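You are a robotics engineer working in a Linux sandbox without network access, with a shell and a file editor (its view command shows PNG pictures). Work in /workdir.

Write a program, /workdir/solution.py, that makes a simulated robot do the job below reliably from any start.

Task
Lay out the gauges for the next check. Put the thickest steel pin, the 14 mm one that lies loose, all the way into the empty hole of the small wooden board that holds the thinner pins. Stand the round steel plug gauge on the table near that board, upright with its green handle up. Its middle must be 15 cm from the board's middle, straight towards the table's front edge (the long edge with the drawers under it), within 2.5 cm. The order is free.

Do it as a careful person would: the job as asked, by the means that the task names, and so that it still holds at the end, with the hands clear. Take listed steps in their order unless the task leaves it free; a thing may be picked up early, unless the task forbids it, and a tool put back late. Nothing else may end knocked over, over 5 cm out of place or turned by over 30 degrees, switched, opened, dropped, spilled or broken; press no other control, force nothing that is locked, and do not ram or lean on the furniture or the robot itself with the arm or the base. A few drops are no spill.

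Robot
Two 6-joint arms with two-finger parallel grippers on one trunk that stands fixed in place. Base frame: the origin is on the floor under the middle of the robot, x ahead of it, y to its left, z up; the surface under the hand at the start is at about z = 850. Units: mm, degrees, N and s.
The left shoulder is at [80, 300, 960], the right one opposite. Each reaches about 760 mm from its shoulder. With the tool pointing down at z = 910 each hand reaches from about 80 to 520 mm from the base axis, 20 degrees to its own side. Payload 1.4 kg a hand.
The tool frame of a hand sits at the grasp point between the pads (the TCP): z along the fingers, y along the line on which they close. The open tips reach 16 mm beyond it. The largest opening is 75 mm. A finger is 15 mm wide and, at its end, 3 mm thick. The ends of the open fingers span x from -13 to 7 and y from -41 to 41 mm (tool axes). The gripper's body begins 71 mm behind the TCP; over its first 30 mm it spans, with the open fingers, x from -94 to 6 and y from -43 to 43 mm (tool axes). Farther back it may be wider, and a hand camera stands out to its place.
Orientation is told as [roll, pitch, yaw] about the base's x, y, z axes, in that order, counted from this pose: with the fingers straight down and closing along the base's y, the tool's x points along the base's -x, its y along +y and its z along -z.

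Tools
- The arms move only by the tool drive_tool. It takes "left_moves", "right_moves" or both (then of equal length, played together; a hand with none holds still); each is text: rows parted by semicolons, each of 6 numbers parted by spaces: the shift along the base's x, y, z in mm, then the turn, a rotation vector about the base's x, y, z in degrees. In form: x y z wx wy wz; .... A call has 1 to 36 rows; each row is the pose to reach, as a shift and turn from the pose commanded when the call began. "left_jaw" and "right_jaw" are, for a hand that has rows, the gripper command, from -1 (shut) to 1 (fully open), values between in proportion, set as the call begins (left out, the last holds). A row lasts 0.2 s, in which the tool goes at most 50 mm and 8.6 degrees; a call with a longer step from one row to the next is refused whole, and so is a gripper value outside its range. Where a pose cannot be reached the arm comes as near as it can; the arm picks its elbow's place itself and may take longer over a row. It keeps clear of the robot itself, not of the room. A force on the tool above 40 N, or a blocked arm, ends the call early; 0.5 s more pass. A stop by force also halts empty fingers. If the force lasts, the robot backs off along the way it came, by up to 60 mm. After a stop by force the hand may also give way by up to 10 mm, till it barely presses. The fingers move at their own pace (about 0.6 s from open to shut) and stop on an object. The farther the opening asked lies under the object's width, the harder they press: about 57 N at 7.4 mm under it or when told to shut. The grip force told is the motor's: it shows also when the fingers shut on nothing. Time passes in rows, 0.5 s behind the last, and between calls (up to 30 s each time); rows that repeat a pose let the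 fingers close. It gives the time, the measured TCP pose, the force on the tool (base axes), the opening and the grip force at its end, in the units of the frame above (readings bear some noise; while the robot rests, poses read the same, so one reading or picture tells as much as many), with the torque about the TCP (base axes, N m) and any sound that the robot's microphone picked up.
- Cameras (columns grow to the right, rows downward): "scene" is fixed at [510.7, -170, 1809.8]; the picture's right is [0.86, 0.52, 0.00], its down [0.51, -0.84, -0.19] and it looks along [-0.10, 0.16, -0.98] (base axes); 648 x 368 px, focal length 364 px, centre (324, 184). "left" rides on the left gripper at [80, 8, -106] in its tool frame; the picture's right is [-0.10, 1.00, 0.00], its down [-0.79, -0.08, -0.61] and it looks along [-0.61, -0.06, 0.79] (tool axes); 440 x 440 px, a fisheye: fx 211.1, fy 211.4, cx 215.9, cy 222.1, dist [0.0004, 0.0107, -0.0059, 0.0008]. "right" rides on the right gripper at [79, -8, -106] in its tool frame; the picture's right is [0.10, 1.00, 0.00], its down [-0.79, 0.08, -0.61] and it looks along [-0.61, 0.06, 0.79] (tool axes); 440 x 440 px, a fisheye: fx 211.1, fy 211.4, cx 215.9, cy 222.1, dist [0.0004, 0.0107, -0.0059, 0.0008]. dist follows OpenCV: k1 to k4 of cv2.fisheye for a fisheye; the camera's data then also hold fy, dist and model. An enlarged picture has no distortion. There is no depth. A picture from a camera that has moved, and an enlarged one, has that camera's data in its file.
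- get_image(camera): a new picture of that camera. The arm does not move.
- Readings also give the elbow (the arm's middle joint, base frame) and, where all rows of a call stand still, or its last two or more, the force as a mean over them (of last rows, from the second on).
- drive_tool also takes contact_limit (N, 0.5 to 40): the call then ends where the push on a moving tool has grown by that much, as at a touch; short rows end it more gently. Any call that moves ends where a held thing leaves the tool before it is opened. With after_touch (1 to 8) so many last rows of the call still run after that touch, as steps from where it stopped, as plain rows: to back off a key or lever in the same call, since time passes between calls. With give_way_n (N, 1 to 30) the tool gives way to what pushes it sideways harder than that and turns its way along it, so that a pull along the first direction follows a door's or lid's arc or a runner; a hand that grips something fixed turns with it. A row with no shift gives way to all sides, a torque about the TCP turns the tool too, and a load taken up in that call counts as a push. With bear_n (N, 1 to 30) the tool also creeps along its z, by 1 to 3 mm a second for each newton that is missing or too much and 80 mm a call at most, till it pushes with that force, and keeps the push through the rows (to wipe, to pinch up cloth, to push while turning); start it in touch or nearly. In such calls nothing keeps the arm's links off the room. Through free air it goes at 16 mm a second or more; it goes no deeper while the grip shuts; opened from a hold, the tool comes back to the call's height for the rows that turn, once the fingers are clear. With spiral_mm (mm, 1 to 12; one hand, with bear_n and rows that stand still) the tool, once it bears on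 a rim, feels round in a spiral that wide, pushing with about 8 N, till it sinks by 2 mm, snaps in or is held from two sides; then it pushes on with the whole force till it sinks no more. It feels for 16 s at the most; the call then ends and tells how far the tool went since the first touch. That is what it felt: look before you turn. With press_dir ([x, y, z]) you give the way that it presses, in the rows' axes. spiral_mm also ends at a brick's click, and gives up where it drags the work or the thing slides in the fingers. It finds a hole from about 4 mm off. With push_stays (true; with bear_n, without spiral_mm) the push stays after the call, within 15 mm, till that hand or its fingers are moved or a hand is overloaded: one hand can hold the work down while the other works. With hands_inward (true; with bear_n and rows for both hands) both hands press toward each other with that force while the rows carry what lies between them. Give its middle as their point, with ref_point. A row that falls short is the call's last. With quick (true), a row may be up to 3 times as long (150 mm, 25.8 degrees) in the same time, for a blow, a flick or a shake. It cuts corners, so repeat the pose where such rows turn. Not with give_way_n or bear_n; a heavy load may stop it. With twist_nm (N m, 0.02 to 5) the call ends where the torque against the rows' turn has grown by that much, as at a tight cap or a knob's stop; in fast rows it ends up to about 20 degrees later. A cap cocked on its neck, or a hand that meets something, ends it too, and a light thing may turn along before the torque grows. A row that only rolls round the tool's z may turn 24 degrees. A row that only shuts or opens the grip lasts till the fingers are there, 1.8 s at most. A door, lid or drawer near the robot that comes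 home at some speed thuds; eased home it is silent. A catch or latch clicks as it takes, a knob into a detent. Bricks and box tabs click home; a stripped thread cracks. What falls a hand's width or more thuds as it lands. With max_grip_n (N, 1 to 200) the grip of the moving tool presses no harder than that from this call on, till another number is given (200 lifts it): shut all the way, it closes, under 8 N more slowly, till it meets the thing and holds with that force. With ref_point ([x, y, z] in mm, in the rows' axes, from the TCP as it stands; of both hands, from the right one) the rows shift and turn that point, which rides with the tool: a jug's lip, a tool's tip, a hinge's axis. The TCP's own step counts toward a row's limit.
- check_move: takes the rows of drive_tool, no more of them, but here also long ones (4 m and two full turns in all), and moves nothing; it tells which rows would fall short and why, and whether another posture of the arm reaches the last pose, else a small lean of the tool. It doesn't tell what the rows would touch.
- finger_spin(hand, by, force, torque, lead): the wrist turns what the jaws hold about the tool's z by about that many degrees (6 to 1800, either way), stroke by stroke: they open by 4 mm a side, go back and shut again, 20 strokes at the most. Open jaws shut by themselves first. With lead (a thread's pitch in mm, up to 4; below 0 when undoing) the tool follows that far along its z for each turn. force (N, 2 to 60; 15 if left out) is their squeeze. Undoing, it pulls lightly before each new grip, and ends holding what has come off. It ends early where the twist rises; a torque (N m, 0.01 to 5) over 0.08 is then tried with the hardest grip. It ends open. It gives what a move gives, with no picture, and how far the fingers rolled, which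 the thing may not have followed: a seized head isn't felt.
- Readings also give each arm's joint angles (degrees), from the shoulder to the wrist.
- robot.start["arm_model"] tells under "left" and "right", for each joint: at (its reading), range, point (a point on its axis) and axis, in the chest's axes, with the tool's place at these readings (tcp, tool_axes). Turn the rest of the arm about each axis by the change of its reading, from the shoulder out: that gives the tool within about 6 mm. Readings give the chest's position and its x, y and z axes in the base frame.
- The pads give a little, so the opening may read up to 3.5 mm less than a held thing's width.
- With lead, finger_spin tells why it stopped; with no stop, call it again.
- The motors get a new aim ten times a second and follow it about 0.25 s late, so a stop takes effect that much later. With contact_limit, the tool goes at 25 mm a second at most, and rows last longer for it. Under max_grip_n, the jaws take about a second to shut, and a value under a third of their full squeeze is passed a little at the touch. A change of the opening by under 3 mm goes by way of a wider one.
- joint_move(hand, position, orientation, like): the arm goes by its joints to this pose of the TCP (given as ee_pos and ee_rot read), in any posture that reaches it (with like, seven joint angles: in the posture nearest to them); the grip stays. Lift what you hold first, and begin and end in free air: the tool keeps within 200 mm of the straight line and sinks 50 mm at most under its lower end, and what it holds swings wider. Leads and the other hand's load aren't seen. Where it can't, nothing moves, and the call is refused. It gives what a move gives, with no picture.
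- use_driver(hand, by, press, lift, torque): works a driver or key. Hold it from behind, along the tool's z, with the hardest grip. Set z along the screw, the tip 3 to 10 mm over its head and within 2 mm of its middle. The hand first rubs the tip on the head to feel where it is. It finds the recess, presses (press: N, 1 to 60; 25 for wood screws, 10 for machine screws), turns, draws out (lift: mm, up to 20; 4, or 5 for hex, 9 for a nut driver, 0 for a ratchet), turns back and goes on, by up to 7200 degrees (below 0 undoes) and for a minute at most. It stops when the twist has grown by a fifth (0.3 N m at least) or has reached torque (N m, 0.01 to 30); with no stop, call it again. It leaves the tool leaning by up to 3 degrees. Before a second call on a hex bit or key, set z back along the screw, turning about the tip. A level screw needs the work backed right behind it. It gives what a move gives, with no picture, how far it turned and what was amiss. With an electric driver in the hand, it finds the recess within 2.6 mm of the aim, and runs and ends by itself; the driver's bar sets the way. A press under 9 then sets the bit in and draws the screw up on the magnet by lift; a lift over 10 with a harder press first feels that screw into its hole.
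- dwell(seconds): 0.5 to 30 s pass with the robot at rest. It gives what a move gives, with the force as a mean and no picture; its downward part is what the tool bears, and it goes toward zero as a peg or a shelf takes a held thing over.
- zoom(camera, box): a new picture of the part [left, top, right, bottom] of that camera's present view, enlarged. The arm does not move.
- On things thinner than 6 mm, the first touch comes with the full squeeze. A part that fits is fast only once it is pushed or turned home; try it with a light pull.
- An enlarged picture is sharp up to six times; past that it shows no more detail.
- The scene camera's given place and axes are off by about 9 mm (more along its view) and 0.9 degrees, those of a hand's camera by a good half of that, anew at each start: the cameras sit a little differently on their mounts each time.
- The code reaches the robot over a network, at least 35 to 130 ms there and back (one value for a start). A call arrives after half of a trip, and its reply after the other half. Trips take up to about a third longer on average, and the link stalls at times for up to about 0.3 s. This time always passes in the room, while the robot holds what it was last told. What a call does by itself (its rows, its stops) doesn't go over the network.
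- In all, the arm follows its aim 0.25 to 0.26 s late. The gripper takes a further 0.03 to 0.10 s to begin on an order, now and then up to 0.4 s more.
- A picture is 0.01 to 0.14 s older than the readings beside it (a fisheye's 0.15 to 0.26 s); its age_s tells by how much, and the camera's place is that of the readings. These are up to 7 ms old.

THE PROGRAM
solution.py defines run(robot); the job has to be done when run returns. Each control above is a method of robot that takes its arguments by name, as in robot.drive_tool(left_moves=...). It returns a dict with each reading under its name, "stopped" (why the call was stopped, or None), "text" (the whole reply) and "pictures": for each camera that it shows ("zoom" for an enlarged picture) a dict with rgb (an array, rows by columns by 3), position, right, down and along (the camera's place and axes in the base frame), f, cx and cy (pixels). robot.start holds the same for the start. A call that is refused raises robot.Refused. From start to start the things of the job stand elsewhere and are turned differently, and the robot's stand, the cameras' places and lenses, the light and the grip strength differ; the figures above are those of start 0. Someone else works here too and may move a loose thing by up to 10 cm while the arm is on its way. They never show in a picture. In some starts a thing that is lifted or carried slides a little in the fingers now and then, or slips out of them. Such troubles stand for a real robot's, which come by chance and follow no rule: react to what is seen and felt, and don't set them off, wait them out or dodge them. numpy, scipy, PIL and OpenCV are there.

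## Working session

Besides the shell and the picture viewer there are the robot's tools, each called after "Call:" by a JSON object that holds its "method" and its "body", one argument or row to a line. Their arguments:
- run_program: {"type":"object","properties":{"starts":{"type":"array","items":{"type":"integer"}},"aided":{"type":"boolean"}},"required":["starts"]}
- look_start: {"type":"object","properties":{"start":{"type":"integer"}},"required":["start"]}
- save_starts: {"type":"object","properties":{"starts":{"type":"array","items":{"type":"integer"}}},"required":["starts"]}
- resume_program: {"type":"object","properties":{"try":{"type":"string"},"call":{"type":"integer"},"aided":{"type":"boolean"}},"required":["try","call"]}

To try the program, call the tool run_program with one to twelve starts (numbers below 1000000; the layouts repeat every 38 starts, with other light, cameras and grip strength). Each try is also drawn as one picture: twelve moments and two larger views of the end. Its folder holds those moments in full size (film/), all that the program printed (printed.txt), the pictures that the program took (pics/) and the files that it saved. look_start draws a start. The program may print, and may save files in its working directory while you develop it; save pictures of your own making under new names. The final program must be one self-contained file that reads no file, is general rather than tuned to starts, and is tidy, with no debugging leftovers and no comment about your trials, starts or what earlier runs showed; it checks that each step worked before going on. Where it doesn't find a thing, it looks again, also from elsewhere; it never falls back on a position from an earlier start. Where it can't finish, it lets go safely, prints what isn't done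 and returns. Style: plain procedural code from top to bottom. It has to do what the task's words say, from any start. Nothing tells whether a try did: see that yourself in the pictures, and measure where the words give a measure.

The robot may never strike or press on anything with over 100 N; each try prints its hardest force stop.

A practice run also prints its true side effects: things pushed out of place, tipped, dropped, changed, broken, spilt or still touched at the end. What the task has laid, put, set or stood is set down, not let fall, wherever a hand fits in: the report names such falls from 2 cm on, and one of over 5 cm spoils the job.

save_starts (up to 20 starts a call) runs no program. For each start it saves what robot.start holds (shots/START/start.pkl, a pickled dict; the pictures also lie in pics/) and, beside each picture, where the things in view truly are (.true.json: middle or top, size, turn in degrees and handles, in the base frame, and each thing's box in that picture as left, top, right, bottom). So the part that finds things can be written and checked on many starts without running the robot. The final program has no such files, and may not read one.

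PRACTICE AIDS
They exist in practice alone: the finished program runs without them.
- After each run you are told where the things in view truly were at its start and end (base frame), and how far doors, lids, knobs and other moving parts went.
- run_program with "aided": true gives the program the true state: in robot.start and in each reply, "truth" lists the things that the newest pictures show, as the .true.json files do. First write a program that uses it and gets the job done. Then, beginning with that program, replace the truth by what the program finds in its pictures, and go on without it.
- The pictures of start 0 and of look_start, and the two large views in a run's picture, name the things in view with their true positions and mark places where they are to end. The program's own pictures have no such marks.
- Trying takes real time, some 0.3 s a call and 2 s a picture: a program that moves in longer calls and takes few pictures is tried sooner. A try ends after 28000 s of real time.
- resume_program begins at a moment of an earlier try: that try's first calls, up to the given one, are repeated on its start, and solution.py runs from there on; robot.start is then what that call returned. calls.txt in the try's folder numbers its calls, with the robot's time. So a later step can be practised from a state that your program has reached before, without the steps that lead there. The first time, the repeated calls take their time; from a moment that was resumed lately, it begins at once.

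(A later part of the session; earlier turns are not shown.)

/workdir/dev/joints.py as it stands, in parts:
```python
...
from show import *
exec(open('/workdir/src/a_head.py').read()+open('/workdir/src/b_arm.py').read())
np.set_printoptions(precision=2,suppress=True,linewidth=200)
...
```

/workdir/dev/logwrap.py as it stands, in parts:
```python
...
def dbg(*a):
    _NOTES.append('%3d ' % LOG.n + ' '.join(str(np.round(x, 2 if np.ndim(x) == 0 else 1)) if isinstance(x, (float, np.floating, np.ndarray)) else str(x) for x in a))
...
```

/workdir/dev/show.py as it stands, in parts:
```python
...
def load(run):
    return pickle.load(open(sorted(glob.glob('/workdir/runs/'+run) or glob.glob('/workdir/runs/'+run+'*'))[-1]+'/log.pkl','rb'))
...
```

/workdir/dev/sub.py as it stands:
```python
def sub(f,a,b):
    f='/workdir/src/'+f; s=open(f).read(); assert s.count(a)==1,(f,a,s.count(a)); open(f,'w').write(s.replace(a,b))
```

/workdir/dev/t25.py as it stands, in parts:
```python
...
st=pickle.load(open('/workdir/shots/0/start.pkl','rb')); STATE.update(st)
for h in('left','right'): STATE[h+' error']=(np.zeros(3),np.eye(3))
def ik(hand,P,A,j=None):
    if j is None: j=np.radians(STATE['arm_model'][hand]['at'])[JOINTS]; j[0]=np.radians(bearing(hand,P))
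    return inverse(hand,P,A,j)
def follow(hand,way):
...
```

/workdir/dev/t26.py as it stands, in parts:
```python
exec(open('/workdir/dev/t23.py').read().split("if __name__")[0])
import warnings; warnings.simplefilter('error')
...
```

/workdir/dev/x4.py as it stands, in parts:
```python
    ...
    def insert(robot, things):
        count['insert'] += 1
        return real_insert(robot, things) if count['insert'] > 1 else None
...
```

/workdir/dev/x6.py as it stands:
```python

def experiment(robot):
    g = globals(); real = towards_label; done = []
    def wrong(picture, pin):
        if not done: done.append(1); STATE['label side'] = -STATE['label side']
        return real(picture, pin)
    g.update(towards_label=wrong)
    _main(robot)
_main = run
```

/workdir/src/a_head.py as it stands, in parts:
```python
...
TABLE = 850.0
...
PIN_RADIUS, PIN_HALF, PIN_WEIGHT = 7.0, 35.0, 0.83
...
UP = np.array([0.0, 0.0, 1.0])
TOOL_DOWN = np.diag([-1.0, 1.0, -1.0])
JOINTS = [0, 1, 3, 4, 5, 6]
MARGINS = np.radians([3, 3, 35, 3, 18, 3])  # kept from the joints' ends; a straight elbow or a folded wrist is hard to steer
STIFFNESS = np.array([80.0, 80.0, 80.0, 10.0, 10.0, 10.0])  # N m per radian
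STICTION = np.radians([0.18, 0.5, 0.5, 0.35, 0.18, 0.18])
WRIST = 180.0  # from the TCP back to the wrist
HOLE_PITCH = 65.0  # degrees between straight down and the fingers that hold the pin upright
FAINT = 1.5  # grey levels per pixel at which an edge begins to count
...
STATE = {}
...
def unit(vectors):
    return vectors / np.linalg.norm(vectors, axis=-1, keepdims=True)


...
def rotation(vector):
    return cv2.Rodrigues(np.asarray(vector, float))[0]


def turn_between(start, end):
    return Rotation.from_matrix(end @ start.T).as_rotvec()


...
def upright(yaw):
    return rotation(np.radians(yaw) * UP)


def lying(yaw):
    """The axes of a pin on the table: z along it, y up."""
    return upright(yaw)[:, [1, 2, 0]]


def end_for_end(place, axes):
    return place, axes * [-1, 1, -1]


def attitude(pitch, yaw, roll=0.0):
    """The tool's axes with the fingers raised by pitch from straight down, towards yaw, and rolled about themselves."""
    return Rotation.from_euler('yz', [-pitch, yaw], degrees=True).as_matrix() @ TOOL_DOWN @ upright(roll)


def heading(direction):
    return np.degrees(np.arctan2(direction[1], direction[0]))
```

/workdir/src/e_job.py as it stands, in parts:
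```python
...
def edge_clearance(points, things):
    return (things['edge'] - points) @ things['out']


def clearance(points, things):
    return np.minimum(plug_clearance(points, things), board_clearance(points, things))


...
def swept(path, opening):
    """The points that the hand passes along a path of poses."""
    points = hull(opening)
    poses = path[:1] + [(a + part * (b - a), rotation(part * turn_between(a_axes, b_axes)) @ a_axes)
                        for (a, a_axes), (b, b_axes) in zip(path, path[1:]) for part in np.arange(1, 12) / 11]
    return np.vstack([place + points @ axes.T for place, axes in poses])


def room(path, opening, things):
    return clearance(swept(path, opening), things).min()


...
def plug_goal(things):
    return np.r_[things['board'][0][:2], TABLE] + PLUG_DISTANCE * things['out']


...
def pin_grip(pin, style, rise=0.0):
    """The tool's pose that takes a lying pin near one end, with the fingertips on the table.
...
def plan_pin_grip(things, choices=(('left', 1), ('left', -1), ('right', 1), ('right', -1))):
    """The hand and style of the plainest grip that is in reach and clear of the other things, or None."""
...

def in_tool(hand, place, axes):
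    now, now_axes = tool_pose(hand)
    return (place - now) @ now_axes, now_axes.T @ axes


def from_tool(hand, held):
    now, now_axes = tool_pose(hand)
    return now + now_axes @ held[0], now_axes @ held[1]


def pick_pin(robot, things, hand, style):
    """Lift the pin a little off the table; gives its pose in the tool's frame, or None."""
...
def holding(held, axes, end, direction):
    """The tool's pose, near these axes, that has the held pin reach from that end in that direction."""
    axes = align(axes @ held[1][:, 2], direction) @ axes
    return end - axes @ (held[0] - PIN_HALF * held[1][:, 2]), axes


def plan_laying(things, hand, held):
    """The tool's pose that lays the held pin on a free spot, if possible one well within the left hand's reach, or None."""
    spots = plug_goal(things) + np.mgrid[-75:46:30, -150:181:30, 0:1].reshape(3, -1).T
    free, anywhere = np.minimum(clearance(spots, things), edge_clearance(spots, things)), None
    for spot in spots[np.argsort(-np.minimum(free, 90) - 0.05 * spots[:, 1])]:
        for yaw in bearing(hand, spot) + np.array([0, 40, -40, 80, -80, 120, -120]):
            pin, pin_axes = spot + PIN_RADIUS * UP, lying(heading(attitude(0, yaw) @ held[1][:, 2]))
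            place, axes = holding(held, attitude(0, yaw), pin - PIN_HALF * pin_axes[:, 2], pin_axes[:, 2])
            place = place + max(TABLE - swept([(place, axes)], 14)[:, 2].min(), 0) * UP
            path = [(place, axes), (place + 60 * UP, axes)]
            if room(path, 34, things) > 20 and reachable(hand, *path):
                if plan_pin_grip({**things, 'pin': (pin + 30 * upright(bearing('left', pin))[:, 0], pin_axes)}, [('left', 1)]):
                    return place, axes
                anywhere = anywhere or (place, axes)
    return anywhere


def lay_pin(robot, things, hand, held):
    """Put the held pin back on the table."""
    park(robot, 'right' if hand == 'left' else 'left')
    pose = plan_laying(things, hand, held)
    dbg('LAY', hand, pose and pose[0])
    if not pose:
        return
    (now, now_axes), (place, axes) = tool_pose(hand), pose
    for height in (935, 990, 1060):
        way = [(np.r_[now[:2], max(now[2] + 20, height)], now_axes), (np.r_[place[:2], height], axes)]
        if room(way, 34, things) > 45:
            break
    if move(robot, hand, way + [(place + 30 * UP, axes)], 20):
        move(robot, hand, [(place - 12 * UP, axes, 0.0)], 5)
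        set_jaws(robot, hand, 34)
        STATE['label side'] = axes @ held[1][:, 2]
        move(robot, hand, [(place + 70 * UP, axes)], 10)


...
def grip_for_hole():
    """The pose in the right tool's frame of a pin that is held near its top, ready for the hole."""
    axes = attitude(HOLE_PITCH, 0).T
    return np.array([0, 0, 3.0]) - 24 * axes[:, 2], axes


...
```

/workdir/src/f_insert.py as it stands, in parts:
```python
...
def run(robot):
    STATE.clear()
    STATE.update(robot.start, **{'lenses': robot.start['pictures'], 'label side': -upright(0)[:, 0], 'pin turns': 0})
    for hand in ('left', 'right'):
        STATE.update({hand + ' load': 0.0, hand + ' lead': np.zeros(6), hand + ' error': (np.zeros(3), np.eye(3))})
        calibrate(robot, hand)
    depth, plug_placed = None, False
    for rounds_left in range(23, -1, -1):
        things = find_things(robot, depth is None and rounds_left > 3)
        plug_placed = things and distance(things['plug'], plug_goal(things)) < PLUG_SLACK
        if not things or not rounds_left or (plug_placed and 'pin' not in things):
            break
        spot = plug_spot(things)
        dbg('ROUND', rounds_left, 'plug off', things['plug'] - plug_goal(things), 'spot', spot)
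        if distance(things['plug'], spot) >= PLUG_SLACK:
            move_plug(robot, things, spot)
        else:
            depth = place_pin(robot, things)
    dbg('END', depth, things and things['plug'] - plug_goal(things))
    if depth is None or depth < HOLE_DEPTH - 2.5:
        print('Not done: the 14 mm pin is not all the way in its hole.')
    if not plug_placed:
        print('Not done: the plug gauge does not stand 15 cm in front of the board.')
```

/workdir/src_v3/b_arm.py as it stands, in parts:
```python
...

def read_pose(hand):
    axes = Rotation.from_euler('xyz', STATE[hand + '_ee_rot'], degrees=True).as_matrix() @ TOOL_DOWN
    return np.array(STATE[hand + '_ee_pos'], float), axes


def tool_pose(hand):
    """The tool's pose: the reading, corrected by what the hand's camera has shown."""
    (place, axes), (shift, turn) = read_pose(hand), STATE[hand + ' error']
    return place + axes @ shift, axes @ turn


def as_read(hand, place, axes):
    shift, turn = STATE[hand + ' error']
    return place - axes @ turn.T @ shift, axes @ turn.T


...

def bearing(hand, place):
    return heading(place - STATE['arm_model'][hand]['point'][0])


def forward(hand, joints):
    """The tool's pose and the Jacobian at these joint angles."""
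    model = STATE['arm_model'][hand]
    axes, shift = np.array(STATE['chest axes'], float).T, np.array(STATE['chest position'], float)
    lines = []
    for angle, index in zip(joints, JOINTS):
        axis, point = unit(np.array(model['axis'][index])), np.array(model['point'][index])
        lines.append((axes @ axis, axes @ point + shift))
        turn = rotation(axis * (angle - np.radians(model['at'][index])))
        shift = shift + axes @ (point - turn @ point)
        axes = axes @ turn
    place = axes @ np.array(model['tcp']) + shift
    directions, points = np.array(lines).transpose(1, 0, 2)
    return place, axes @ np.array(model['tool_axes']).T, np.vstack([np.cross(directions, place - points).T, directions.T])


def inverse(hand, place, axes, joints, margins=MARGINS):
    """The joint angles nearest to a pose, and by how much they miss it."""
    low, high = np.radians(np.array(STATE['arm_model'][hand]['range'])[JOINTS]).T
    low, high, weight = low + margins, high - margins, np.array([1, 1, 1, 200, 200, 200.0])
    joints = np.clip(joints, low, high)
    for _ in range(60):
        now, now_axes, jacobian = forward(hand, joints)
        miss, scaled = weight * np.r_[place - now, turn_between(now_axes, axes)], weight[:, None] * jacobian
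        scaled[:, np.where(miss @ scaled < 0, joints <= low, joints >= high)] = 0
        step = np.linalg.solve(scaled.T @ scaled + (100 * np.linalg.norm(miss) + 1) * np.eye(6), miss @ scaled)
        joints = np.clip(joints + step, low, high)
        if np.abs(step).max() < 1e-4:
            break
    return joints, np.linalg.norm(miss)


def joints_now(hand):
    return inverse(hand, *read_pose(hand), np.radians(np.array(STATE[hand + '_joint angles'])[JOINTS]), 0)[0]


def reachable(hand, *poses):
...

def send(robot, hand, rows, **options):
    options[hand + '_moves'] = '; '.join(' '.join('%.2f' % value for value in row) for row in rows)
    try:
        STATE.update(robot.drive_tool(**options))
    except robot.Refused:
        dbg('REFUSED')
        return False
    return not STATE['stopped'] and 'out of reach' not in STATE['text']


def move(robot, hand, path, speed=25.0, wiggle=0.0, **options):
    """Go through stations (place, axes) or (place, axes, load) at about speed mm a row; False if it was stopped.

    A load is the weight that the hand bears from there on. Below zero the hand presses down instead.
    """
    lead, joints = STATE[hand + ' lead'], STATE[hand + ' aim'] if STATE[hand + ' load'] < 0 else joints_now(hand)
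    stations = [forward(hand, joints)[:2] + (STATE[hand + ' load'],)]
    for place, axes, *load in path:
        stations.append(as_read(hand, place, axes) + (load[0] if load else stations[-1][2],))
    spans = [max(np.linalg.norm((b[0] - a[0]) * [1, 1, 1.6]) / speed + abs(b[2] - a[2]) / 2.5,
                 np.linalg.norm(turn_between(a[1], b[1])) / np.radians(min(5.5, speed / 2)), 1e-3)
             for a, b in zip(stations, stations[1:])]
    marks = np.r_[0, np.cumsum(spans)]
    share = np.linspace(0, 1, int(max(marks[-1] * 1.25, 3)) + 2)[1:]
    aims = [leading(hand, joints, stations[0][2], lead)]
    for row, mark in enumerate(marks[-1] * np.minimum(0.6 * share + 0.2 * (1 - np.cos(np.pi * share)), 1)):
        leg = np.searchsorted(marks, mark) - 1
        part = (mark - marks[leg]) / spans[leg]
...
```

```bash
cd /workdir; for d in 028_start11 028_start20 028_start0 028_start34; do echo $d; n=$(grep -n "LAY right" runs/$d/notes.txt | head -1 | cut -d: -f1); head -$n runs/$d/notes.txt | grep "level right" | tail -1; sed -n "$((n)),$((n+5))p" runs/$d/notes.txt | cut -c1-150; done; python3 - <<'E'
import pickle,numpy as np
L=pickle.load(open('/workdir/runs/028_start11/log.pkl','rb'))
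for n in (85,86,87,88,89,90):
    r=L[n]['r']
    if 'right_ft_force' in r: print(n,r['right_ee_pos'],r['right_ft_force'],L[n]['kw'].get('right_moves','').split(';')[-1])
E
```

```text
028_start11
 39 level right [47.5  0.1  6.5] [-0.  11.1  0.1]
 85 LAY right [370.9 143.6 866.6]
 87 move right [370.9 143.6 896.6] miss [-4.   0.4 -2.1] [0.2 3.5 0.4]
 88 move right [370.9 143.6 854.6] miss [ -3.6   1.3 -38.3] [-1.6  3.7  0.6]
 89 jaws right 33.3
 90 move right [370.9 143.6 936.6] miss [ 6.9 -2.7 48. ] [-0.8 -4.5 -0.6]
 92 REACH right hand out of reach, approached as far as the arm can: row 6 (row 6: the arm would meet the robot's body; short by 9.0 mm and 3.0 degree
028_start20
 41 level right [ 6.1 -2.9  1.4] [ 0.9  1.3 -1.2]
 85 LAY right [366.  138.9 866.6]
 87 move right [366.  138.9 896.6] miss [0.6 2.4 7.6] [-0.4  1.3  0. ]
 88 move right [366.  138.9 854.6] miss [  1.    1.1 -11.8] [-0.2  0.4 -0.2]
 89 jaws right 33.6
 90 move right [366.  138.9 936.6] miss [-0.2 -5.1 13.2] [-1.1 -1.  -0.4]
 92 REACH right hand out of reach, approached as far as the arm can: row 3 (row 3: the arm would meet the robot's body; short by 11.0 mm and 4.0 degre
028_start0
 34 level right [-6.8  1.6 -1.4] [-0.5 -1.7  0.6]
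121 LAY right [428.4 -84.5 866.6]
123 move right [428.4 -84.5 896.6] miss [3.5 0.8 8.6] [ 0.2  1.2 -0.1]
124 move right [428.4 -84.5 854.6] miss [ -2.3   0.6 -10.8] [0.9 2.4 0.1]
125 jaws right 33.9
126 move right [428.4 -84.5 936.6] miss [ 7.1  7.4 16.6] [ 1.7 -3.  -0.1]
128 move right [ 300. -370. 1090.] miss [1.8 1.1 0.2] [ 0.4  0.5 -0.5]
028_start34
 20 level right [16.7 -2.   2.3] [ 0.6  4.2 -0.7]
 73 LAY right [453.9 -86.1 866.6]
 75 move right [453.9 -86.1 896.6] miss [ 1.7 -3.1 10.1] [0.3 1.4 0. ]
 76 move right [453.9 -86.1 854.6] miss [  4.4   0.8 -15.9] [ 1.3  1.1 -0.1]
 77 jaws right 33.5
 78 move right [453.9 -86.1 936.6] miss [-4.8 -3.  28.3] [-2.  -0.9  0.1]
 80 move right [ 300. -370. 1090.] miss [-1.2  1.1 -2.4] [0.6 0.7 0.1]
86 [320.0, 132.6, 1018.8] [0.9, 0.4, -0.4]  -170.08 49.29 -62.63 -106.50 -62.05 93.02
87 [328.0, 149.6, 890.8] [2.0, 9.5, 2.8]  3.51 16.32 -139.70 -8.59 3.85 -1.87
88 [327.6, 149.0, 885.0] [-0.2, 3.5, 14.4]  -7.36 -2.81 -52.20 -0.67 4.55 0.42
89 [327.5, 139.9, 885.5] [-2.9, -3.0, 13.1] 0.00 0.00 0.00 0.00 0.00 0.00
90 [316.4, 151.9, 887.4] [3.8, 8.1, 1.2]  -4.43 8.40 56.41 1.58 2.64 1.16
```

```bash
cd /workdir; grep "level right\|fit plug" runs/027_start11/notes.txt | cut -c1-130 | sed -n '2,9p'; grep "level right" runs/027_start11/notes.txt | tail -4;  python3 - <<'E'
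import glob,re,numpy as np
rows=[]
for f in sorted(glob.glob('/workdir/runs/02[2-8]*/notes.txt')):
    N=open(f).read().split('\n'); p=[];b=[]
    for i,l in enumerate(N):
        if ' level right' in l:
            v=[float(x) for x in re.findall(r'\[(.*?)\]',l)[1].split()]
            prev=[x for x in N[max(i-3,0):i] if ' fit ' in x][-1]
            (p if 'fit plug' in prev else b).append(v[1])
    if p and b: rows.append('%s:%.0f/%.0f'%(f.split('start')[1].split('/')[0],np.median(p),np.median(b)))
print(' '.join(rows))
E
```

```text
 14 fit plug [ 466.5 -263.6  901.2] d [ 9.2 -8.  54.7] [  1.1 -10.2   0. ] seen 0.8
 14 level right [43.8 -0.   6.3] [-0.  10.3  0.1]
 17 fit plug [ 423.3 -269.1  854.7] d [ 2.4 -0.8  4.7] [ 0.2 -0.5  0. ] seen 0.77
 17 level right [48.1 -0.3  7.4] [ 0.1 10.8 -0.1]
 20 fit plug [ 422.1 -267.6  849.4] d [ 0.9  2.3 -0.6] [-0.   0.2  0. ] seen 0.8
 20 level right [47.4 -0.3  7.5] [ 0.1 10.6 -0. ]
 28 fit plug [440.8 -23.5 848.3] d [ 2.2 -1.4 -1.7] [ 0.3 -0.9  0. ] seen 0.79
 33 fit plug [ 435.1 -102.4  849.9] d [ -5.7 -78.9   1.5] [-0.1 -0.8 -0. ] seen 0.79
 59 level right [47.7  0.3  6.4] [-0.1 11.1  0.2]
110 level right [55.1 -0.6  7.9] [ 0.1 10.4 -0.8]
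115 level right [54.2 -0.8  7.7] [ 0.2 10.6 -1. ]
128 level right [50.1 -0.3  6.1] [ 0.1 10.8 -0.7]
21:0/-0 24:1/0 25:-3/-9 27:2/1 28:-1/-2 29:1/0 30:-2/-2 31:2/2 20:2/1 25:-2/-3 32:1/1 33:4/4 34:4/4 35:2/2 36:1/1 37:-1/-1 1:-0/-1 17:0/0 18:-1/-2 2:5/4 26:4/4 4:3/2 5:2/1 9:-0/-1 1045:2/1 1060:4/4 11:11/11 34:4/4 7:-1/-2 0:-2/-2 34:4/4 7:-1/-2
```

```bash
cd /workdir; cat > dev/t27.py <<'E'
import pickle,glob,re,sys
exec(''.join(open(f).read() for f in sorted(glob.glob('/workdir/src_v3/[a-f]_*.py'))))
np.set_printoptions(precision=0,suppress=True,linewidth=200)
def at(L,n):
    for e in L[:n+1]: STATE.update({k:v for k,v in e['r'].items() if k!='pictures'})
allrows=[]
for d in sorted(sum((glob.glob('/workdir/runs/'+r) for r in sys.argv[1].split(',')),[])):
    try: L=pickle.load(open(d+'/log.pkl','rb')); F=pickle.load(open(d+'/fits.pkl','rb'))
    except FileNotFoundError: continue
    N=open(d+'/notes.txt').read().split('\n'); H=[f for f in F if f['caller']=='hand_over']
    if not H: continue
    f=H[0]; lv=[l for l in N if ' level left' in l and int(l.split()[0])<f['n']][-1]
    sh,tu=[np.array(x.split(),float) for x in re.findall(r'\[(.*?)\]',lv)]; STATE['left error']=(sh,rotation(np.radians(tu)))
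    T=[t for t in L[f['n']]['r'].get('truth') or [] if t['name']=='pin gauge' and t['size'][0]==14]
    if not T: continue
    at(L,int(lv.split()[0])); q0=joints_now('left'); dq=inverse('left',*tool_pose('left'),q0,0)[0]-q0
    at(L,f['n']); held=in_tool('left',*f['guess']); q=joints_now('left'); P,A=forward('left',q+dq)[:2]; R=read_pose('left')
    t=np.array(T[0]['centre']); e=[f['guess'][0]-t,P+A@held[0]-t,R[0]+R[1]@held[0]-t]
    allrows.append((d.split('/')[-1],tu,np.degrees(dq),round(np.degrees(q[5])),*e))
for r in allrows:
    if abs(r[3])>60 or np.linalg.norm(r[1])>5: print(*r)
print(len(allrows),'rms tool/joint/none',[round(np.sqrt(np.mean([r[k]@r[k] for r in allrows])),1) for k in (4,5,6)],'left turn sizes',np.percentile([np.linalg.norm(r[1]) for r in allrows],[50,80,95,100]))
E
python3 dev/t27.py "01[6-9]*,02*"
```

```text
016_start3 [-0. -7.  0.] [-0. -2.  3. -8.  2. -0.] -15 [18. -4.  5.] [14.  5.  4.] [ 12.   1. -17.]
022_start21 [ 0. -2. -0.] [-0. -0.  0. -2.  0. -0.] -61 [ 4. -1.  7.] [ 6. -0.  3.] [ 4. -1.  1.]
027_start11 [ 0.  2. -0.] [ 0.  1. -0.  1. -1.  0.] 92 [-0. -1.  6.] [-2.  2.  2.] [0. 3. 3.]
027_start34 [-0.  1.  0.] [-0.  0. -0.  1. -0.  0.] 89 [-4. -7.  1.] [-5. -4. -3.] [-3. -3. -2.]
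027_start7 [-0. -0.  0.] [ 0.  0.  0. -0.  0.  0.] 80 [0. 4. 4.] [-0.  5.  4.] [-0.  6.  5.]
50 rms tool/joint/none [np.float64(8.9), np.float64(10.3), np.float64(11.1)] left turn sizes [1. 3. 4. 7.]
```

```bash
cd /workdir; rm -rf src_v4; cp -r src src_v4; python3 - <<'E'
import sys; sys.path.insert(0,'/workdir/dev')
from sub import sub
s=open('/workdir/src/b_arm.py').read()
a,b=s.index('def read_pose('),s.index('def send(')
s=s[:a]+'''def bearing(hand, place):
    return heading(place - STATE['arm_model'][hand]['point'][0])


def forward(hand, joints, corrected=True):
    """The tool's pose and the Jacobian at these joint readings, corrected by what the hand's camera has shown."""
    model, (offsets, shift) = STATE['arm_model'][hand], STATE[hand + ' error'] if corrected else (0, 0)
    axes, shift = np.array(STATE['chest axes'], float).T, np.array(STATE['chest position'], float) + shift
    lines = []
    for angle, index in zip(joints + offsets, JOINTS):
        axis, point = unit(np.array(model['axis'][index])), np.array(model['point'][index])
        lines.append((axes @ axis, axes @ point + shift))
        turn = rotation(axis * (angle - np.radians(model['at'][index])))
        shift = shift + axes @ (point - turn @ point)
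        axes = axes @ turn
    place = axes @ np.array(model['tcp']) + shift
    directions, points = np.array(lines).transpose(1, 0, 2)
    return place, axes @ np.array(model['tool_axes']).T, np.vstack([np.cross(directions, place - points).T, directions.T])


def inverse(hand, place, axes, joints=None, margins=MARGINS, corrected=True):
    """The joint readings nearest to a pose, sought from these or from a plain posture, and by how much they miss it."""
    model = STATE['arm_model'][hand]
    if joints is None:
        joints = np.radians(np.r_[-bearing(hand, place), np.array(model['at'])[JOINTS[1:]]])
    low, high = np.radians(np.array(model['range'])[JOINTS]).T
    low, high, weight = low + margins, high - margins, np.array([1, 1, 1, 200, 200, 200.0])
    joints = np.clip(joints, low, high)
    for _ in range(60):
        now, now_axes, jacobian = forward(hand, joints, corrected)
        miss, scaled = weight * np.r_[place - now, turn_between(now_axes, axes)], weight[:, None] * jacobian
        scaled[:, np.where(miss @ scaled < 0, joints <= low, joints >= high)] = 0
        step = np.linalg.solve(scaled.T @ scaled + (100 * np.linalg.norm(miss) + 1) * np.eye(6), miss @ scaled)
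        joints = np.clip(joints + step, low, high)
        if np.abs(step).max() < 1e-4:
            break
    return joints, np.linalg.norm(miss)


def joints_now(hand):
    axes = Rotation.from_euler('xyz', STATE[hand + '_ee_rot'], degrees=True).as_matrix() @ TOOL_DOWN
    return inverse(hand, STATE[hand + '_ee_pos'], axes, np.radians(STATE[hand + '_joint angles'])[JOINTS], 0, False)[0]


def tool_pose(hand):
    return forward(hand, joints_now(hand))[:2]


def in_tool(hand, place, axes):
    now, now_axes = tool_pose(hand)
    return (place - now) @ now_axes, now_axes.T @ axes


def from_tool(hand, held):
    now, now_axes = tool_pose(hand)
    return now + now_axes @ held[0], now_axes @ held[1]


def level(hand, place, axes, up, known):
    """Correct the wrist's readings so that a thing the hand sees stands level at its known height or place; gives the thing's pose."""
    seen, up, (offsets, shift) = in_tool(hand, place, axes), up @ axes, STATE[hand + ' error']
    for _ in range(3):
        tilt = np.cross(from_tool(hand, seen)[1] @ up, UP)
        offsets[3:] += np.linalg.pinv(forward(hand, joints_now(hand))[2][3:5, 3:]) @ tilt[:2]
    place = from_tool(hand, seen)[0]
    shift += known - place if np.ndim(known) else (known - place[2]) * UP
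    dbg('level', hand, shift, np.degrees(offsets[3:]))
    return from_tool(hand, seen)


def reachable(hand, *poses):
    joints = None
    for pose in poses:
        joints, miss = inverse(hand, *pose, joints)
        if miss > 1:
            return False
    return True


def leading(hand, joints, load, lead):
    """The pose to command so that the soft arm comes to rest at these joint readings under this load."""
    levers = forward(hand, joints)[2][2]
    return forward(hand, joints + 0.001 * levers * load / STIFFNESS + lead, False)[:2]


def stations_along(hand, joints, path):
    """The path from the present posture, with a load at each station; a wide turn goes the way round that the wrist can."""
    stations = [forward(hand, joints)[:2] + (STATE[hand + ' load'],)]
    for place, axes, *load in path:
        start, start_axes, start_load = stations[-1]
        if np.linalg.norm(turn_between(start_axes, axes)) > np.radians(100):
            first, last = inverse(hand, start, start_axes)[0], inverse(hand, place, axes)[0]
            stations += [(start + part * (place - start), forward(hand, first + part * (last - first))[1], start_load) for part in (1 / 3, 2 / 3)]
        stations.append((place, axes, load[0] if load else start_load))
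    return stations


'''+s[b:]
open('/workdir/src/b_arm.py','w').write(s)
sub('b_arm.py',"""    stations = [forward(hand, joints)[:2] + (STATE[hand + ' load'],)]
    for place, axes, *load in path:
        stations.append(as_read(hand, place, axes) + (load[0] if load else stations[-1][2],))
""","""    stations = stations_along(hand, joints, path)
""")
sub('e_job.py',"""def in_tool(hand, place, axes):
    now, now_axes = tool_pose(hand)
    return (place - now) @ now_axes, now_axes.T @ axes


def from_tool(hand, held):
    now, now_axes = tool_pose(hand)
    return now + now_axes @ held[0], now_axes @ held[1]


""","")
sub('a_head.py',"WRIST = 180.0  # from the TCP back to the wrist\n","")
sub('f_insert.py',"(np.zeros(3), np.eye(3))}","(np.zeros(6), np.zeros(3))}")
s=open('/workdir/src/e_job.py').read()
a,b=s.index('def plan_laying('),s.index('def lay_pin(')
s=s[:a]+'''def plan_laying(things, hand, held):
    """The tool's pose that lays the held pin on a free spot, if possible one well within the left hand's reach, or None."""
    spots = plug_goal(things) + np.mgrid[-75:46:30, -150:181:30, 0:1].reshape(3, -1).T
    merits = np.minimum(np.minimum(clearance(spots, things), edge_clearance(spots, things)), 90) + 0.05 * spots[:, 1]
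    options = sorted(product(zip(merits, spots), (0, 40, -40, 80, -80)), key=lambda option: 0.1 * abs(option[1]) - option[0][0])
    anywhere = None
    for (_, spot), turn in options:
        axes = attitude(0, bearing(hand, spot) + turn)
        pin, pin_axes = spot + PIN_RADIUS * UP, lying(heading(axes @ held[1][:, 2]))
        place, axes = holding(held, axes, pin - PIN_HALF * pin_axes[:, 2], pin_axes[:, 2])
        place = place + max(TABLE - swept([(place, axes)], 14)[:, 2].min(), 0) * UP
        path = [(place, axes), (place + 60 * UP, axes)]
        if room(path, 34, things) > 20 and reachable(hand, *path):
            if plan_pin_grip({**things, 'pin': (pin + 30 * upright(bearing('left', pin))[:, 0], pin_axes)}, [('left', 1)]):
                return place, axes
            anywhere = anywhere or (place, axes)
    return anywhere


'''+s[b:]
open('/workdir/src/e_job.py','w').write(s)
sub('e_job.py',"""        move(robot, hand, [(place - 12 * UP, axes, 0.0)], 5)
""","""        # The hand stays behind its aim once it has met the table.
        for depth in (12, 24, 36):
            move(robot, hand, [(place - depth * UP, axes, 0.0)], 5)
            if tool_pose(hand)[0][2] > place[2] - depth + 6:
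                break
""")
E
sed -i "s/(np.zeros(3),np.eye(3))/(np.zeros(6),np.zeros(3))/; s/j\[0\]=np.radians(bearing/j[0]=-np.radians(bearing/" dev/t25.py
cat > dev/t28.py <<'E'
exec(open('/workdir/dev/t25.py').read().split("if __name__")[0])
for b in ((680,80),(580,-20),(580,80),(680,-20)):
  things={'board':(np.array([*b,880.]),np.eye(3)),'plug':np.array([b[0]-150,b[1],850.]),'edge':np.array([b[0]-298,0,850.]),'out':np.array([-1.,0,0])}
  pin=(np.array([400,100,857.]),lying(0)); hs=[('right',grip_for_hole()),('right',end_for_end(*grip_for_hole()))]
  for hand,style in (('left',(1,1,8,0)),('left',(1,-1,22,0)),('left',(-1,1,8,0)),('right',(1,-1,8,0)),('right',(1,1,30,0))):
    P,A=pin_grip(pin,style); hs.append((hand,((pin[0]-P)@A,A.T@pin[1])))
  for hand,held in hs:
    t=time.time(); p=plan_laying(things,hand,held)
    if not p: print(b,hand,None); continue
    q=p[0]+p[1]@held[0],p[1]@held[1]
    print(b,hand,q[0]-[*b,0],round(heading(q[1][:,2])),'J7',round(np.degrees(inverse(hand,*p)[0][5])),plan_pin_grip({**things,'pin':q}),round(time.time()-t,1))
E
python3 dev/t28.py
```

```text
(680, 80) right None
(680, 80) right None
(680, 80) left [-195.  180.  857.] -5 J7 0 ('left', (1, 1, 8, 0)) 0.0
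(680, 80) left [-195.  180.  857.] 175 J7 0 ('left', (1, -1, 8, 0)) 0.0
(680, 80) left [-195.  180.  857.] 175 J7 0 ('left', (1, -1, 8, 0)) 0.0
(680, 80) right [-225. -150.  857.] -70 J7 -75 ('left', (1, 1, 22, 0)) 0.7
(680, 80) right [-195. -120.  858.] 31 J7 0 ('left', (1, 1, 8, -20)) 0.3
(580, -20) right [-195. -120.  864.] -54 J7 58 ('left', (1, 1, 22, 0)) 0.4
(580, -20) right [-195. -120.  864.] 126 J7 58 ('left', (1, -1, 38, 0)) 0.6
(580, -20) left [-195.  180.  857.] -23 J7 0 ('left', (1, 1, 8, 0)) 0.0
(580, -20) left [-195.  180.  857.] 157 J7 0 ('left', (1, -1, 8, 0)) 0.0
(580, -20) left [-195.  180.  857.] 157 J7 0 ('left', (1, -1, 8, 0)) 0.0
(580, -20) right [-195. -120.  857.] -154 J7 0 ('left', (1, 1, 8, 20)) 0.5
(580, -20) right [-195.  180.  858.] 55 J7 0 ('left', (1, 1, 8, 0)) 0.0
(580, 80) right [-195. -150.  864.] 115 J7 -60 ('left', (1, -1, 22, 0)) 0.5
(580, 80) right [-195. -150.  864.] -65 J7 -60 ('left', (1, 1, 15, 0)) 0.4
(580, 80) left [-195.  180.  857.] -7 J7 0 ('left', (1, 1, 8, 0)) 0.0
(580, 80) left [-195.  180.  857.] 173 J7 0 ('left', (1, -1, 8, 0)) 0.0
(580, 80) left [-195.  180.  857.] 173 J7 0 ('left', (1, -1, 8, 0)) 0.0
(580, 80) right [-195. -150.  857.] -145 J7 0 ('left', (1, -1, 8, 10)) 0.4
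(580, 80) right [-195.  120.  858.] 57 J7 0 ('left', (1, 1, 8, 0)) 0.0
(680, -20) right None
(680, -20) right None
(680, -20) left [-195.  180.  857.] -18 J7 0 ('left', (1, 1, 8, 0)) 0.0
(680, -20) left [-195.  180.  857.] 162 J7 0 ('left', (1, -1, 15, 0)) 0.1
(680, -20) left [-195.  180.  857.] 162 J7 0 ('left', (1, -1, 15, 0)) 0.1
(680, -20) right [-225.  -90.  857.] 166 J7 36 ('left', (1, -1, 38, 10)) 2.5
(680, -20) right [-195.  120.  858.] 43 J7 0 ('left', (1, 1, 15, 0)) 0.1
```

```bash
cd /workdir; python3 - <<'E'
import sys; sys.path.insert(0,'/workdir/dev')
from sub import sub
sub('b_arm.py',"np.r_[-bearing(hand, place), np.array","np.r_[model['axis'][0][2] * bearing(hand, place), np.array")
sub('e_job.py',"(0, 40, -40, 80, -80))","(0, 40, -40, 80, -80, 120, -120))")
E
python3 - <<'E'
s=open('/workdir/dev/t25.py').read()
a,b=s.index("    if j is None"),s.index("    return inverse(hand,P,A,j)")
open('/workdir/dev/t25.py','w').write(s[:a]+s[b:])
E
python3 dev/t28.py | grep -v "left \[" | cut -c1-100; python3 dev/t25.py | cut -c1-80 | sed -n '1,9p'; dev/build.sh dev/x6.py
```

```text
(680, 80) right [-195. -120.  864.] 151 J7 -106 ('left', (1, -1, 38, 0)) 0.7
(680, 80) right [-195. -120.  864.] -29 J7 -106 ('left', (1, 1, 22, 0)) 0.5
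(680, 80) right [-225. -150.  857.] -70 J7 -75 ('left', (1, 1, 22, 0)) 0.8
(680, 80) right [-195. -120.  858.] 31 J7 0 ('left', (1, 1, 8, -20)) 0.4
(580, -20) right [-195.  150.  864.] 173 J7 -108 ('left', (1, -1, 8, 0)) 0.2
(580, -20) right [-195.  150.  864.] -7 J7 -108 ('left', (1, 1, 8, 0)) 0.2
(580, -20) right [-195. -120.  857.] -154 J7 0 ('left', (1, 1, 8, 20)) 0.5
(580, -20) right [-195.  180.  858.] 55 J7 0 ('left', (1, 1, 8, 0)) 0.0
(580, 80) right [-195. -150.  864.] 115 J7 -60 ('left', (1, -1, 22, 0)) 0.5
(580, 80) right [-195. -150.  864.] -65 J7 -60 ('left', (1, 1, 15, 0)) 0.4
(580, 80) right [-195. -150.  857.] -145 J7 0 ('left', (1, -1, 8, 10)) 0.4
(580, 80) right [-195.  120.  858.] 57 J7 0 ('left', (1, 1, 8, 0)) 0.0
(680, -20) right [-225.   90.  864.] 163 J7 -108 ('left', (1, -1, 15, 0)) 2.5
(680, -20) right [-225.   90.  864.] -17 J7 -108 ('left', (1, 1, 8, 0)) 2.6
(680, -20) right [-225.  -90.  857.] 166 J7 36 ('left', (1, -1, 38, 10)) 3.6
(680, -20) right [-195.  120.  858.] 43 J7 0 ('left', (1, 1, 15, 0)) 0.1
(680, 80)
    0 0 180 (-1, 8, 0) [-140.  130. 1045.] 945 4 0 928 gap 59 0
    70 70 210 (-1, 22, 0) [-120.  130. 1045.] 945 28 0 918 gap 44 0
    0 100 100 (-1, 8, 0) [-140.  130. 1045.] 945 15 0 928 gap 59 0
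    70 -40 260 (1, 8, 10) [-120.   70. 1045.] 945 0 0 870 gap 37 1
    -70 0 180 (-1, 8, 0) [-140.  130. 1045.] 945 0 0 928 gap 59 0
    40 -60 180 (-1, 15, 20) [-140.  130. 1045.] 945 4 0 922 gap 55 0
    0 0 0 (1, 8, 0) [-120.   70. 1045.] 945 0 0 870 gap 37 1
    0 30 50 (1, 8, 0) [-120.   70. 1045.] 945 0 0 870 gap 37 1
1078 solution.py
```

Call:
{"method": "run_program", "body": {
  "starts": [11,20,3,25],
  "aided": true
}}

```text
start 11: the program ran to its end; ended at 251 s after 154 calls; force stops 0; side effects: none; picture: runs/029_start11/film.png
truly, at the start (base frame, mm): pin gauge middle [385.0, 100.0, 857.0], turned -90.0 degrees; 14 mm hole top [580.0, -84.0, 858.0], turned -90.0 degrees; plug gauge middle [447.0, -268.0, 912.0], turned -97.0 degrees; loading table top [640.0, 221.0, 850.0], turned -90.0 degrees; tool holder middle [330.0, -555.0, 937.0], turned -90.0 degrees; right table drawer middle [432.0, -110.0, 726.0], slid to 0.0 (shut 0.0, open 320.0); tool holder rack middle [435.0, -555.0, 881.0], turned 0.0 degrees; left table drawer middle [432.0, 540.0, 726.0], slid to 0.0 (shut 0.0, open 320.0); tool holder middle [470.0, -555.0, 945.0], turned -90.0 degrees; pin gauge middle [580.0, 44.0, 893.0], turned -90.0 degrees; pin gauge middle [580.0, 12.0, 893.0], turned -90.0 degrees; tool holder middle [540.0, -555.0, 949.0], turned -90.0 degrees; pin gauge middle [580.0, -20.0, 893.0], turned -90.0 degrees; pin gauge block middle [580.0, -20.0, 865.0], turned -90.0 degrees; pin gauge middle [580.0, -52.0, 893.0], turned -90.0 degrees; parts tray middle [687.0, 575.0, 867.0], turned -90.0 degrees
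truly, at the end (base frame, mm): pin gauge middle [575.0, -85.0, 893.0], turned 113.0 degrees; 14 mm hole top [575.0, -85.0, 858.0], turned -92.0 degrees; plug gauge middle [426.0, -24.0, 912.0], turned -58.0 degrees; loading table top [640.0, 221.0, 850.0], turned -90.0 degrees; tool holder middle [330.0, -555.0, 937.0], turned -90.0 degrees; tool holder middle [470.0, -555.0, 945.0], turned -90.0 degrees; tool holder rack middle [435.0, -555.0, 881.0], turned 0.0 degrees; tool holder middle [540.0, -555.0, 949.0], turned -90.0 degrees; pin gauge middle [576.0, -53.0, 893.0], turned -92.0 degrees
truly, parts that move: right table drawer slides from 0 (shut) to 320 (open) mm: 0 at the start, 0 to 0 on the way, 0 at the end; left table drawer slides from 0 (shut) to 320 (open) mm: 0 at the start, 0 to 0 on the way, 0 at the end; cycle start button slides from 0 (shut) to 4 (open) mm: -0 at the start, -0 to -0 on the way, -0 at the end

start 20: the program ran to its end; ended at 567 s after 346 calls; force stops 0; side effects: none; picture: runs/029_start20/film.png
truly, at the start (base frame, mm): pin gauge middle [385.0, 100.0, 857.0], turned -90.0 degrees; 14 mm hole top [580.0, -84.0, 858.0], turned -90.0 degrees; plug gauge middle [404.0, -199.0, 912.0], turned 47.0 degrees; loading table top [640.0, 221.0, 850.0], turned -90.0 degrees; right table drawer middle [432.0, -110.0, 726.0], slid to 0.0 (shut 0.0, open 320.0); tool holder rack middle [435.0, -555.0, 881.0], turned 0.0 degrees; tool holder middle [330.0, -555.0, 937.0], turned -90.0 degrees; tool holder middle [470.0, -555.0, 945.0], turned -90.0 degrees; left table drawer middle [432.0, 540.0, 726.0], slid to 0.0 (shut 0.0, open 320.0); tool holder middle [540.0, -555.0, 949.0], turned -90.0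 degrees; pin gauge middle [580.0, -52.0, 893.0], turned -90.0 degrees; pin gauge middle [580.0, 44.0, 893.0], turned -90.0 degrees; pin gauge middle [580.0, -20.0, 893.0], turned -90.0 degrees; pin gauge block middle [580.0, -20.0, 865.0], turned -90.0 degrees; pin gauge middle [580.0, 12.0, 893.0], turned -90.0 degrees; bronze sleeve middle [780.0, -310.0, 877.0], turned -90.0 degrees
truly, at the end (base frame, mm): pin gauge middle [576.0, -86.0, 893.0], turned 66.0 degrees; 14 mm hole top [576.0, -86.0, 858.0], turned -92.0 degrees; plug gauge middle [436.0, -17.0, 912.0], turned 83.0 degrees; loading table top [640.0, 221.0, 850.0], turned -90.0 degrees; tool holder middle [330.0, -555.0, 937.0], turned -90.0 degrees; tool holder middle [470.0, -555.0, 945.0], turned -90.0 degrees; tool holder rack middle [435.0, -555.0, 881.0], turned 0.0 degrees; tool holder middle [540.0, -555.0, 949.0], turned -90.0 degrees; left table drawer middle [432.0, 540.0, 726.0], slid to 0.0 (shut 0.0, open 320.0)
truly, parts that move: right table drawer slides from 0 (shut) to 320 (open) mm: 0 at the start, 0 to 0 on the way, 0 at the end; left table drawer slides from 0 (shut) to 320 (open) mm: 0 at the start, 0 to 0 on the way, 0 at the end

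start 3: the program ran to its end; ended at 557 s after 322 calls; force stops 0; side effects: none; picture: runs/029_start3/film.png
truly, at the start (base frame, mm): pin gauge middle [435.0, 200.0, 857.0], turned -90.0 degrees; 14 mm hole top [630.0, 16.0, 858.0], turned -90.0 degrees; plug gauge middle [540.0, -11.0, 912.0], turned 6.0 degrees; loading table top [690.0, 321.0, 850.0], turned -90.0 degrees; tool holder middle [380.0, -455.0, 937.0], turned -90.0 degrees; tool holder rack middle [485.0, -455.0, 881.0], turned 0.0 degrees; tool holder middle [520.0, -455.0, 945.0], turned -90.0 degrees; tool holder middle [590.0, -455.0, 949.0], turned -90.0 degrees; pin gauge middle [630.0, 144.0, 893.0], turned -90.0 degrees; pin gauge middle [630.0, 112.0, 893.0], turned -90.0 degrees; pin gauge middle [630.0, 80.0, 893.0], turned -90.0 degrees; pin gauge block middle [630.0, 80.0, 865.0], turned -90.0 degrees; pin gauge middle [630.0, 48.0, 893.0], turned -90.0 degrees; right table drawer middle [482.0, -10.0, 726.0], slid to 0.0 (shut 0.0, open 320.0); left table drawer middle [482.0, 640.0, 726.0], slid to 0.0 (shut 0.0, open 320.0); bronze sleeve middle [825.0, -300.0, 877.0], turned -70.0 degrees
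truly, at the end (base frame, mm): pin gauge middle [385.0, -39.0, 857.0], turned -121.0 degrees; 14 mm hole top [630.0, 16.0, 858.0], turned -90.0 degrees; plug gauge middle [478.0, 82.0, 912.0], turned 16.0 degrees; loading table top [690.0, 321.0, 850.0], turned -90.0 degrees; tool holder middle [380.0, -455.0, 937.0], turned -90.0 degrees; tool holder middle [520.0, -455.0, 945.0], turned -90.0 degrees; tool holder rack middle [485.0, -455.0, 881.0], turned 0.0 degrees; tool holder middle [590.0, -455.0, 949.0], turned -90.0 degrees
truly, parts that move: right table drawer slides from 0 (shut) to 320 (open) mm: 0 at the start, 0 to 0 on the way, 0 at the end; left table drawer slides from 0 (shut) to 320 (open) mm: 0 at the start, 0 to 0 on the way, 0 at the end
Not done: the 14 mm pin is not all the way in its hole.

start 25: the program ran to its end; ended at 301 s after 204 calls; force stops 0; side effects: none; picture: runs/029_start25/film.png
truly, at the start (base frame, mm): pin gauge middle [385.0, 200.0, 857.0], turned -90.0 degrees; 14 mm hole top [580.0, 16.0, 858.0], turned -90.0 degrees; plug gauge middle [563.0, -177.0, 912.0], turned 108.0 degrees; loading table top [640.0, 321.0, 850.0], turned -90.0 degrees; tool holder rack middle [435.0, -455.0, 881.0], turned 0.0 degrees; tool holder middle [330.0, -455.0, 937.0], turned -90.0 degrees; tool holder middle [470.0, -455.0, 945.0], turned -90.0 degrees; tool holder middle [540.0, -455.0, 949.0], turned -90.0 degrees; pin gauge middle [580.0, 144.0, 893.0], turned -90.0 degrees; pin gauge middle [580.0, 112.0, 893.0], turned -90.0 degrees; pin gauge middle [580.0, 80.0, 893.0], turned -90.0 degrees; pin gauge block middle [580.0, 80.0, 865.0], turned -90.0 degrees; pin gauge middle [580.0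, 48.0, 893.0], turned -90.0 degrees; right table drawer middle [432.0, -10.0, 726.0], slid to 0.0 (shut 0.0, open 320.0); left table drawer middle [432.0, 640.0, 726.0], slid to 0.0 (shut 0.0, open 320.0); bronze sleeve middle [775.0, -300.0, 877.0], turned -70.0 degrees
truly, at the end (base frame, mm): pin gauge middle [574.0, 14.0, 893.0], turned -121.0 degrees; 14 mm hole top [574.0, 14.0, 858.0], turned -92.0 degrees; plug gauge middle [430.0, 78.0, 912.0], turned 135.0 degrees; loading table top [640.0, 321.0, 850.0], turned -90.0 degrees; tool holder middle [330.0, -455.0, 937.0], turned -90.0 degrees; tool holder middle [470.0, -455.0, 945.0], turned -90.0 degrees; tool holder rack middle [435.0, -455.0, 881.0], turned 0.0 degrees; tool holder middle [540.0, -455.0, 949.0], turned -90.0 degrees; pin gauge middle [579.0, 142.0, 893.0], turned -92.0 degrees; pin gauge middle [578.0, 110.0, 893.0], turned -92.0 degrees; pin gauge middle [577.0, 78.0, 893.0], turned -92.0 degrees
truly, parts that move: right table drawer slides from 0 (shut) to 320 (open) mm: 0 at the start, 0 to 0 on the way, 0 at the end; left table drawer slides from 0 (shut) to 320 (open) mm: 0 at the start, 0 to 0 on the way, 0 at the end; cycle start button slides from 0 (shut) to 4 (open) mm: -0 at the start, -0 to -0 on the way, -0 at the end
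```

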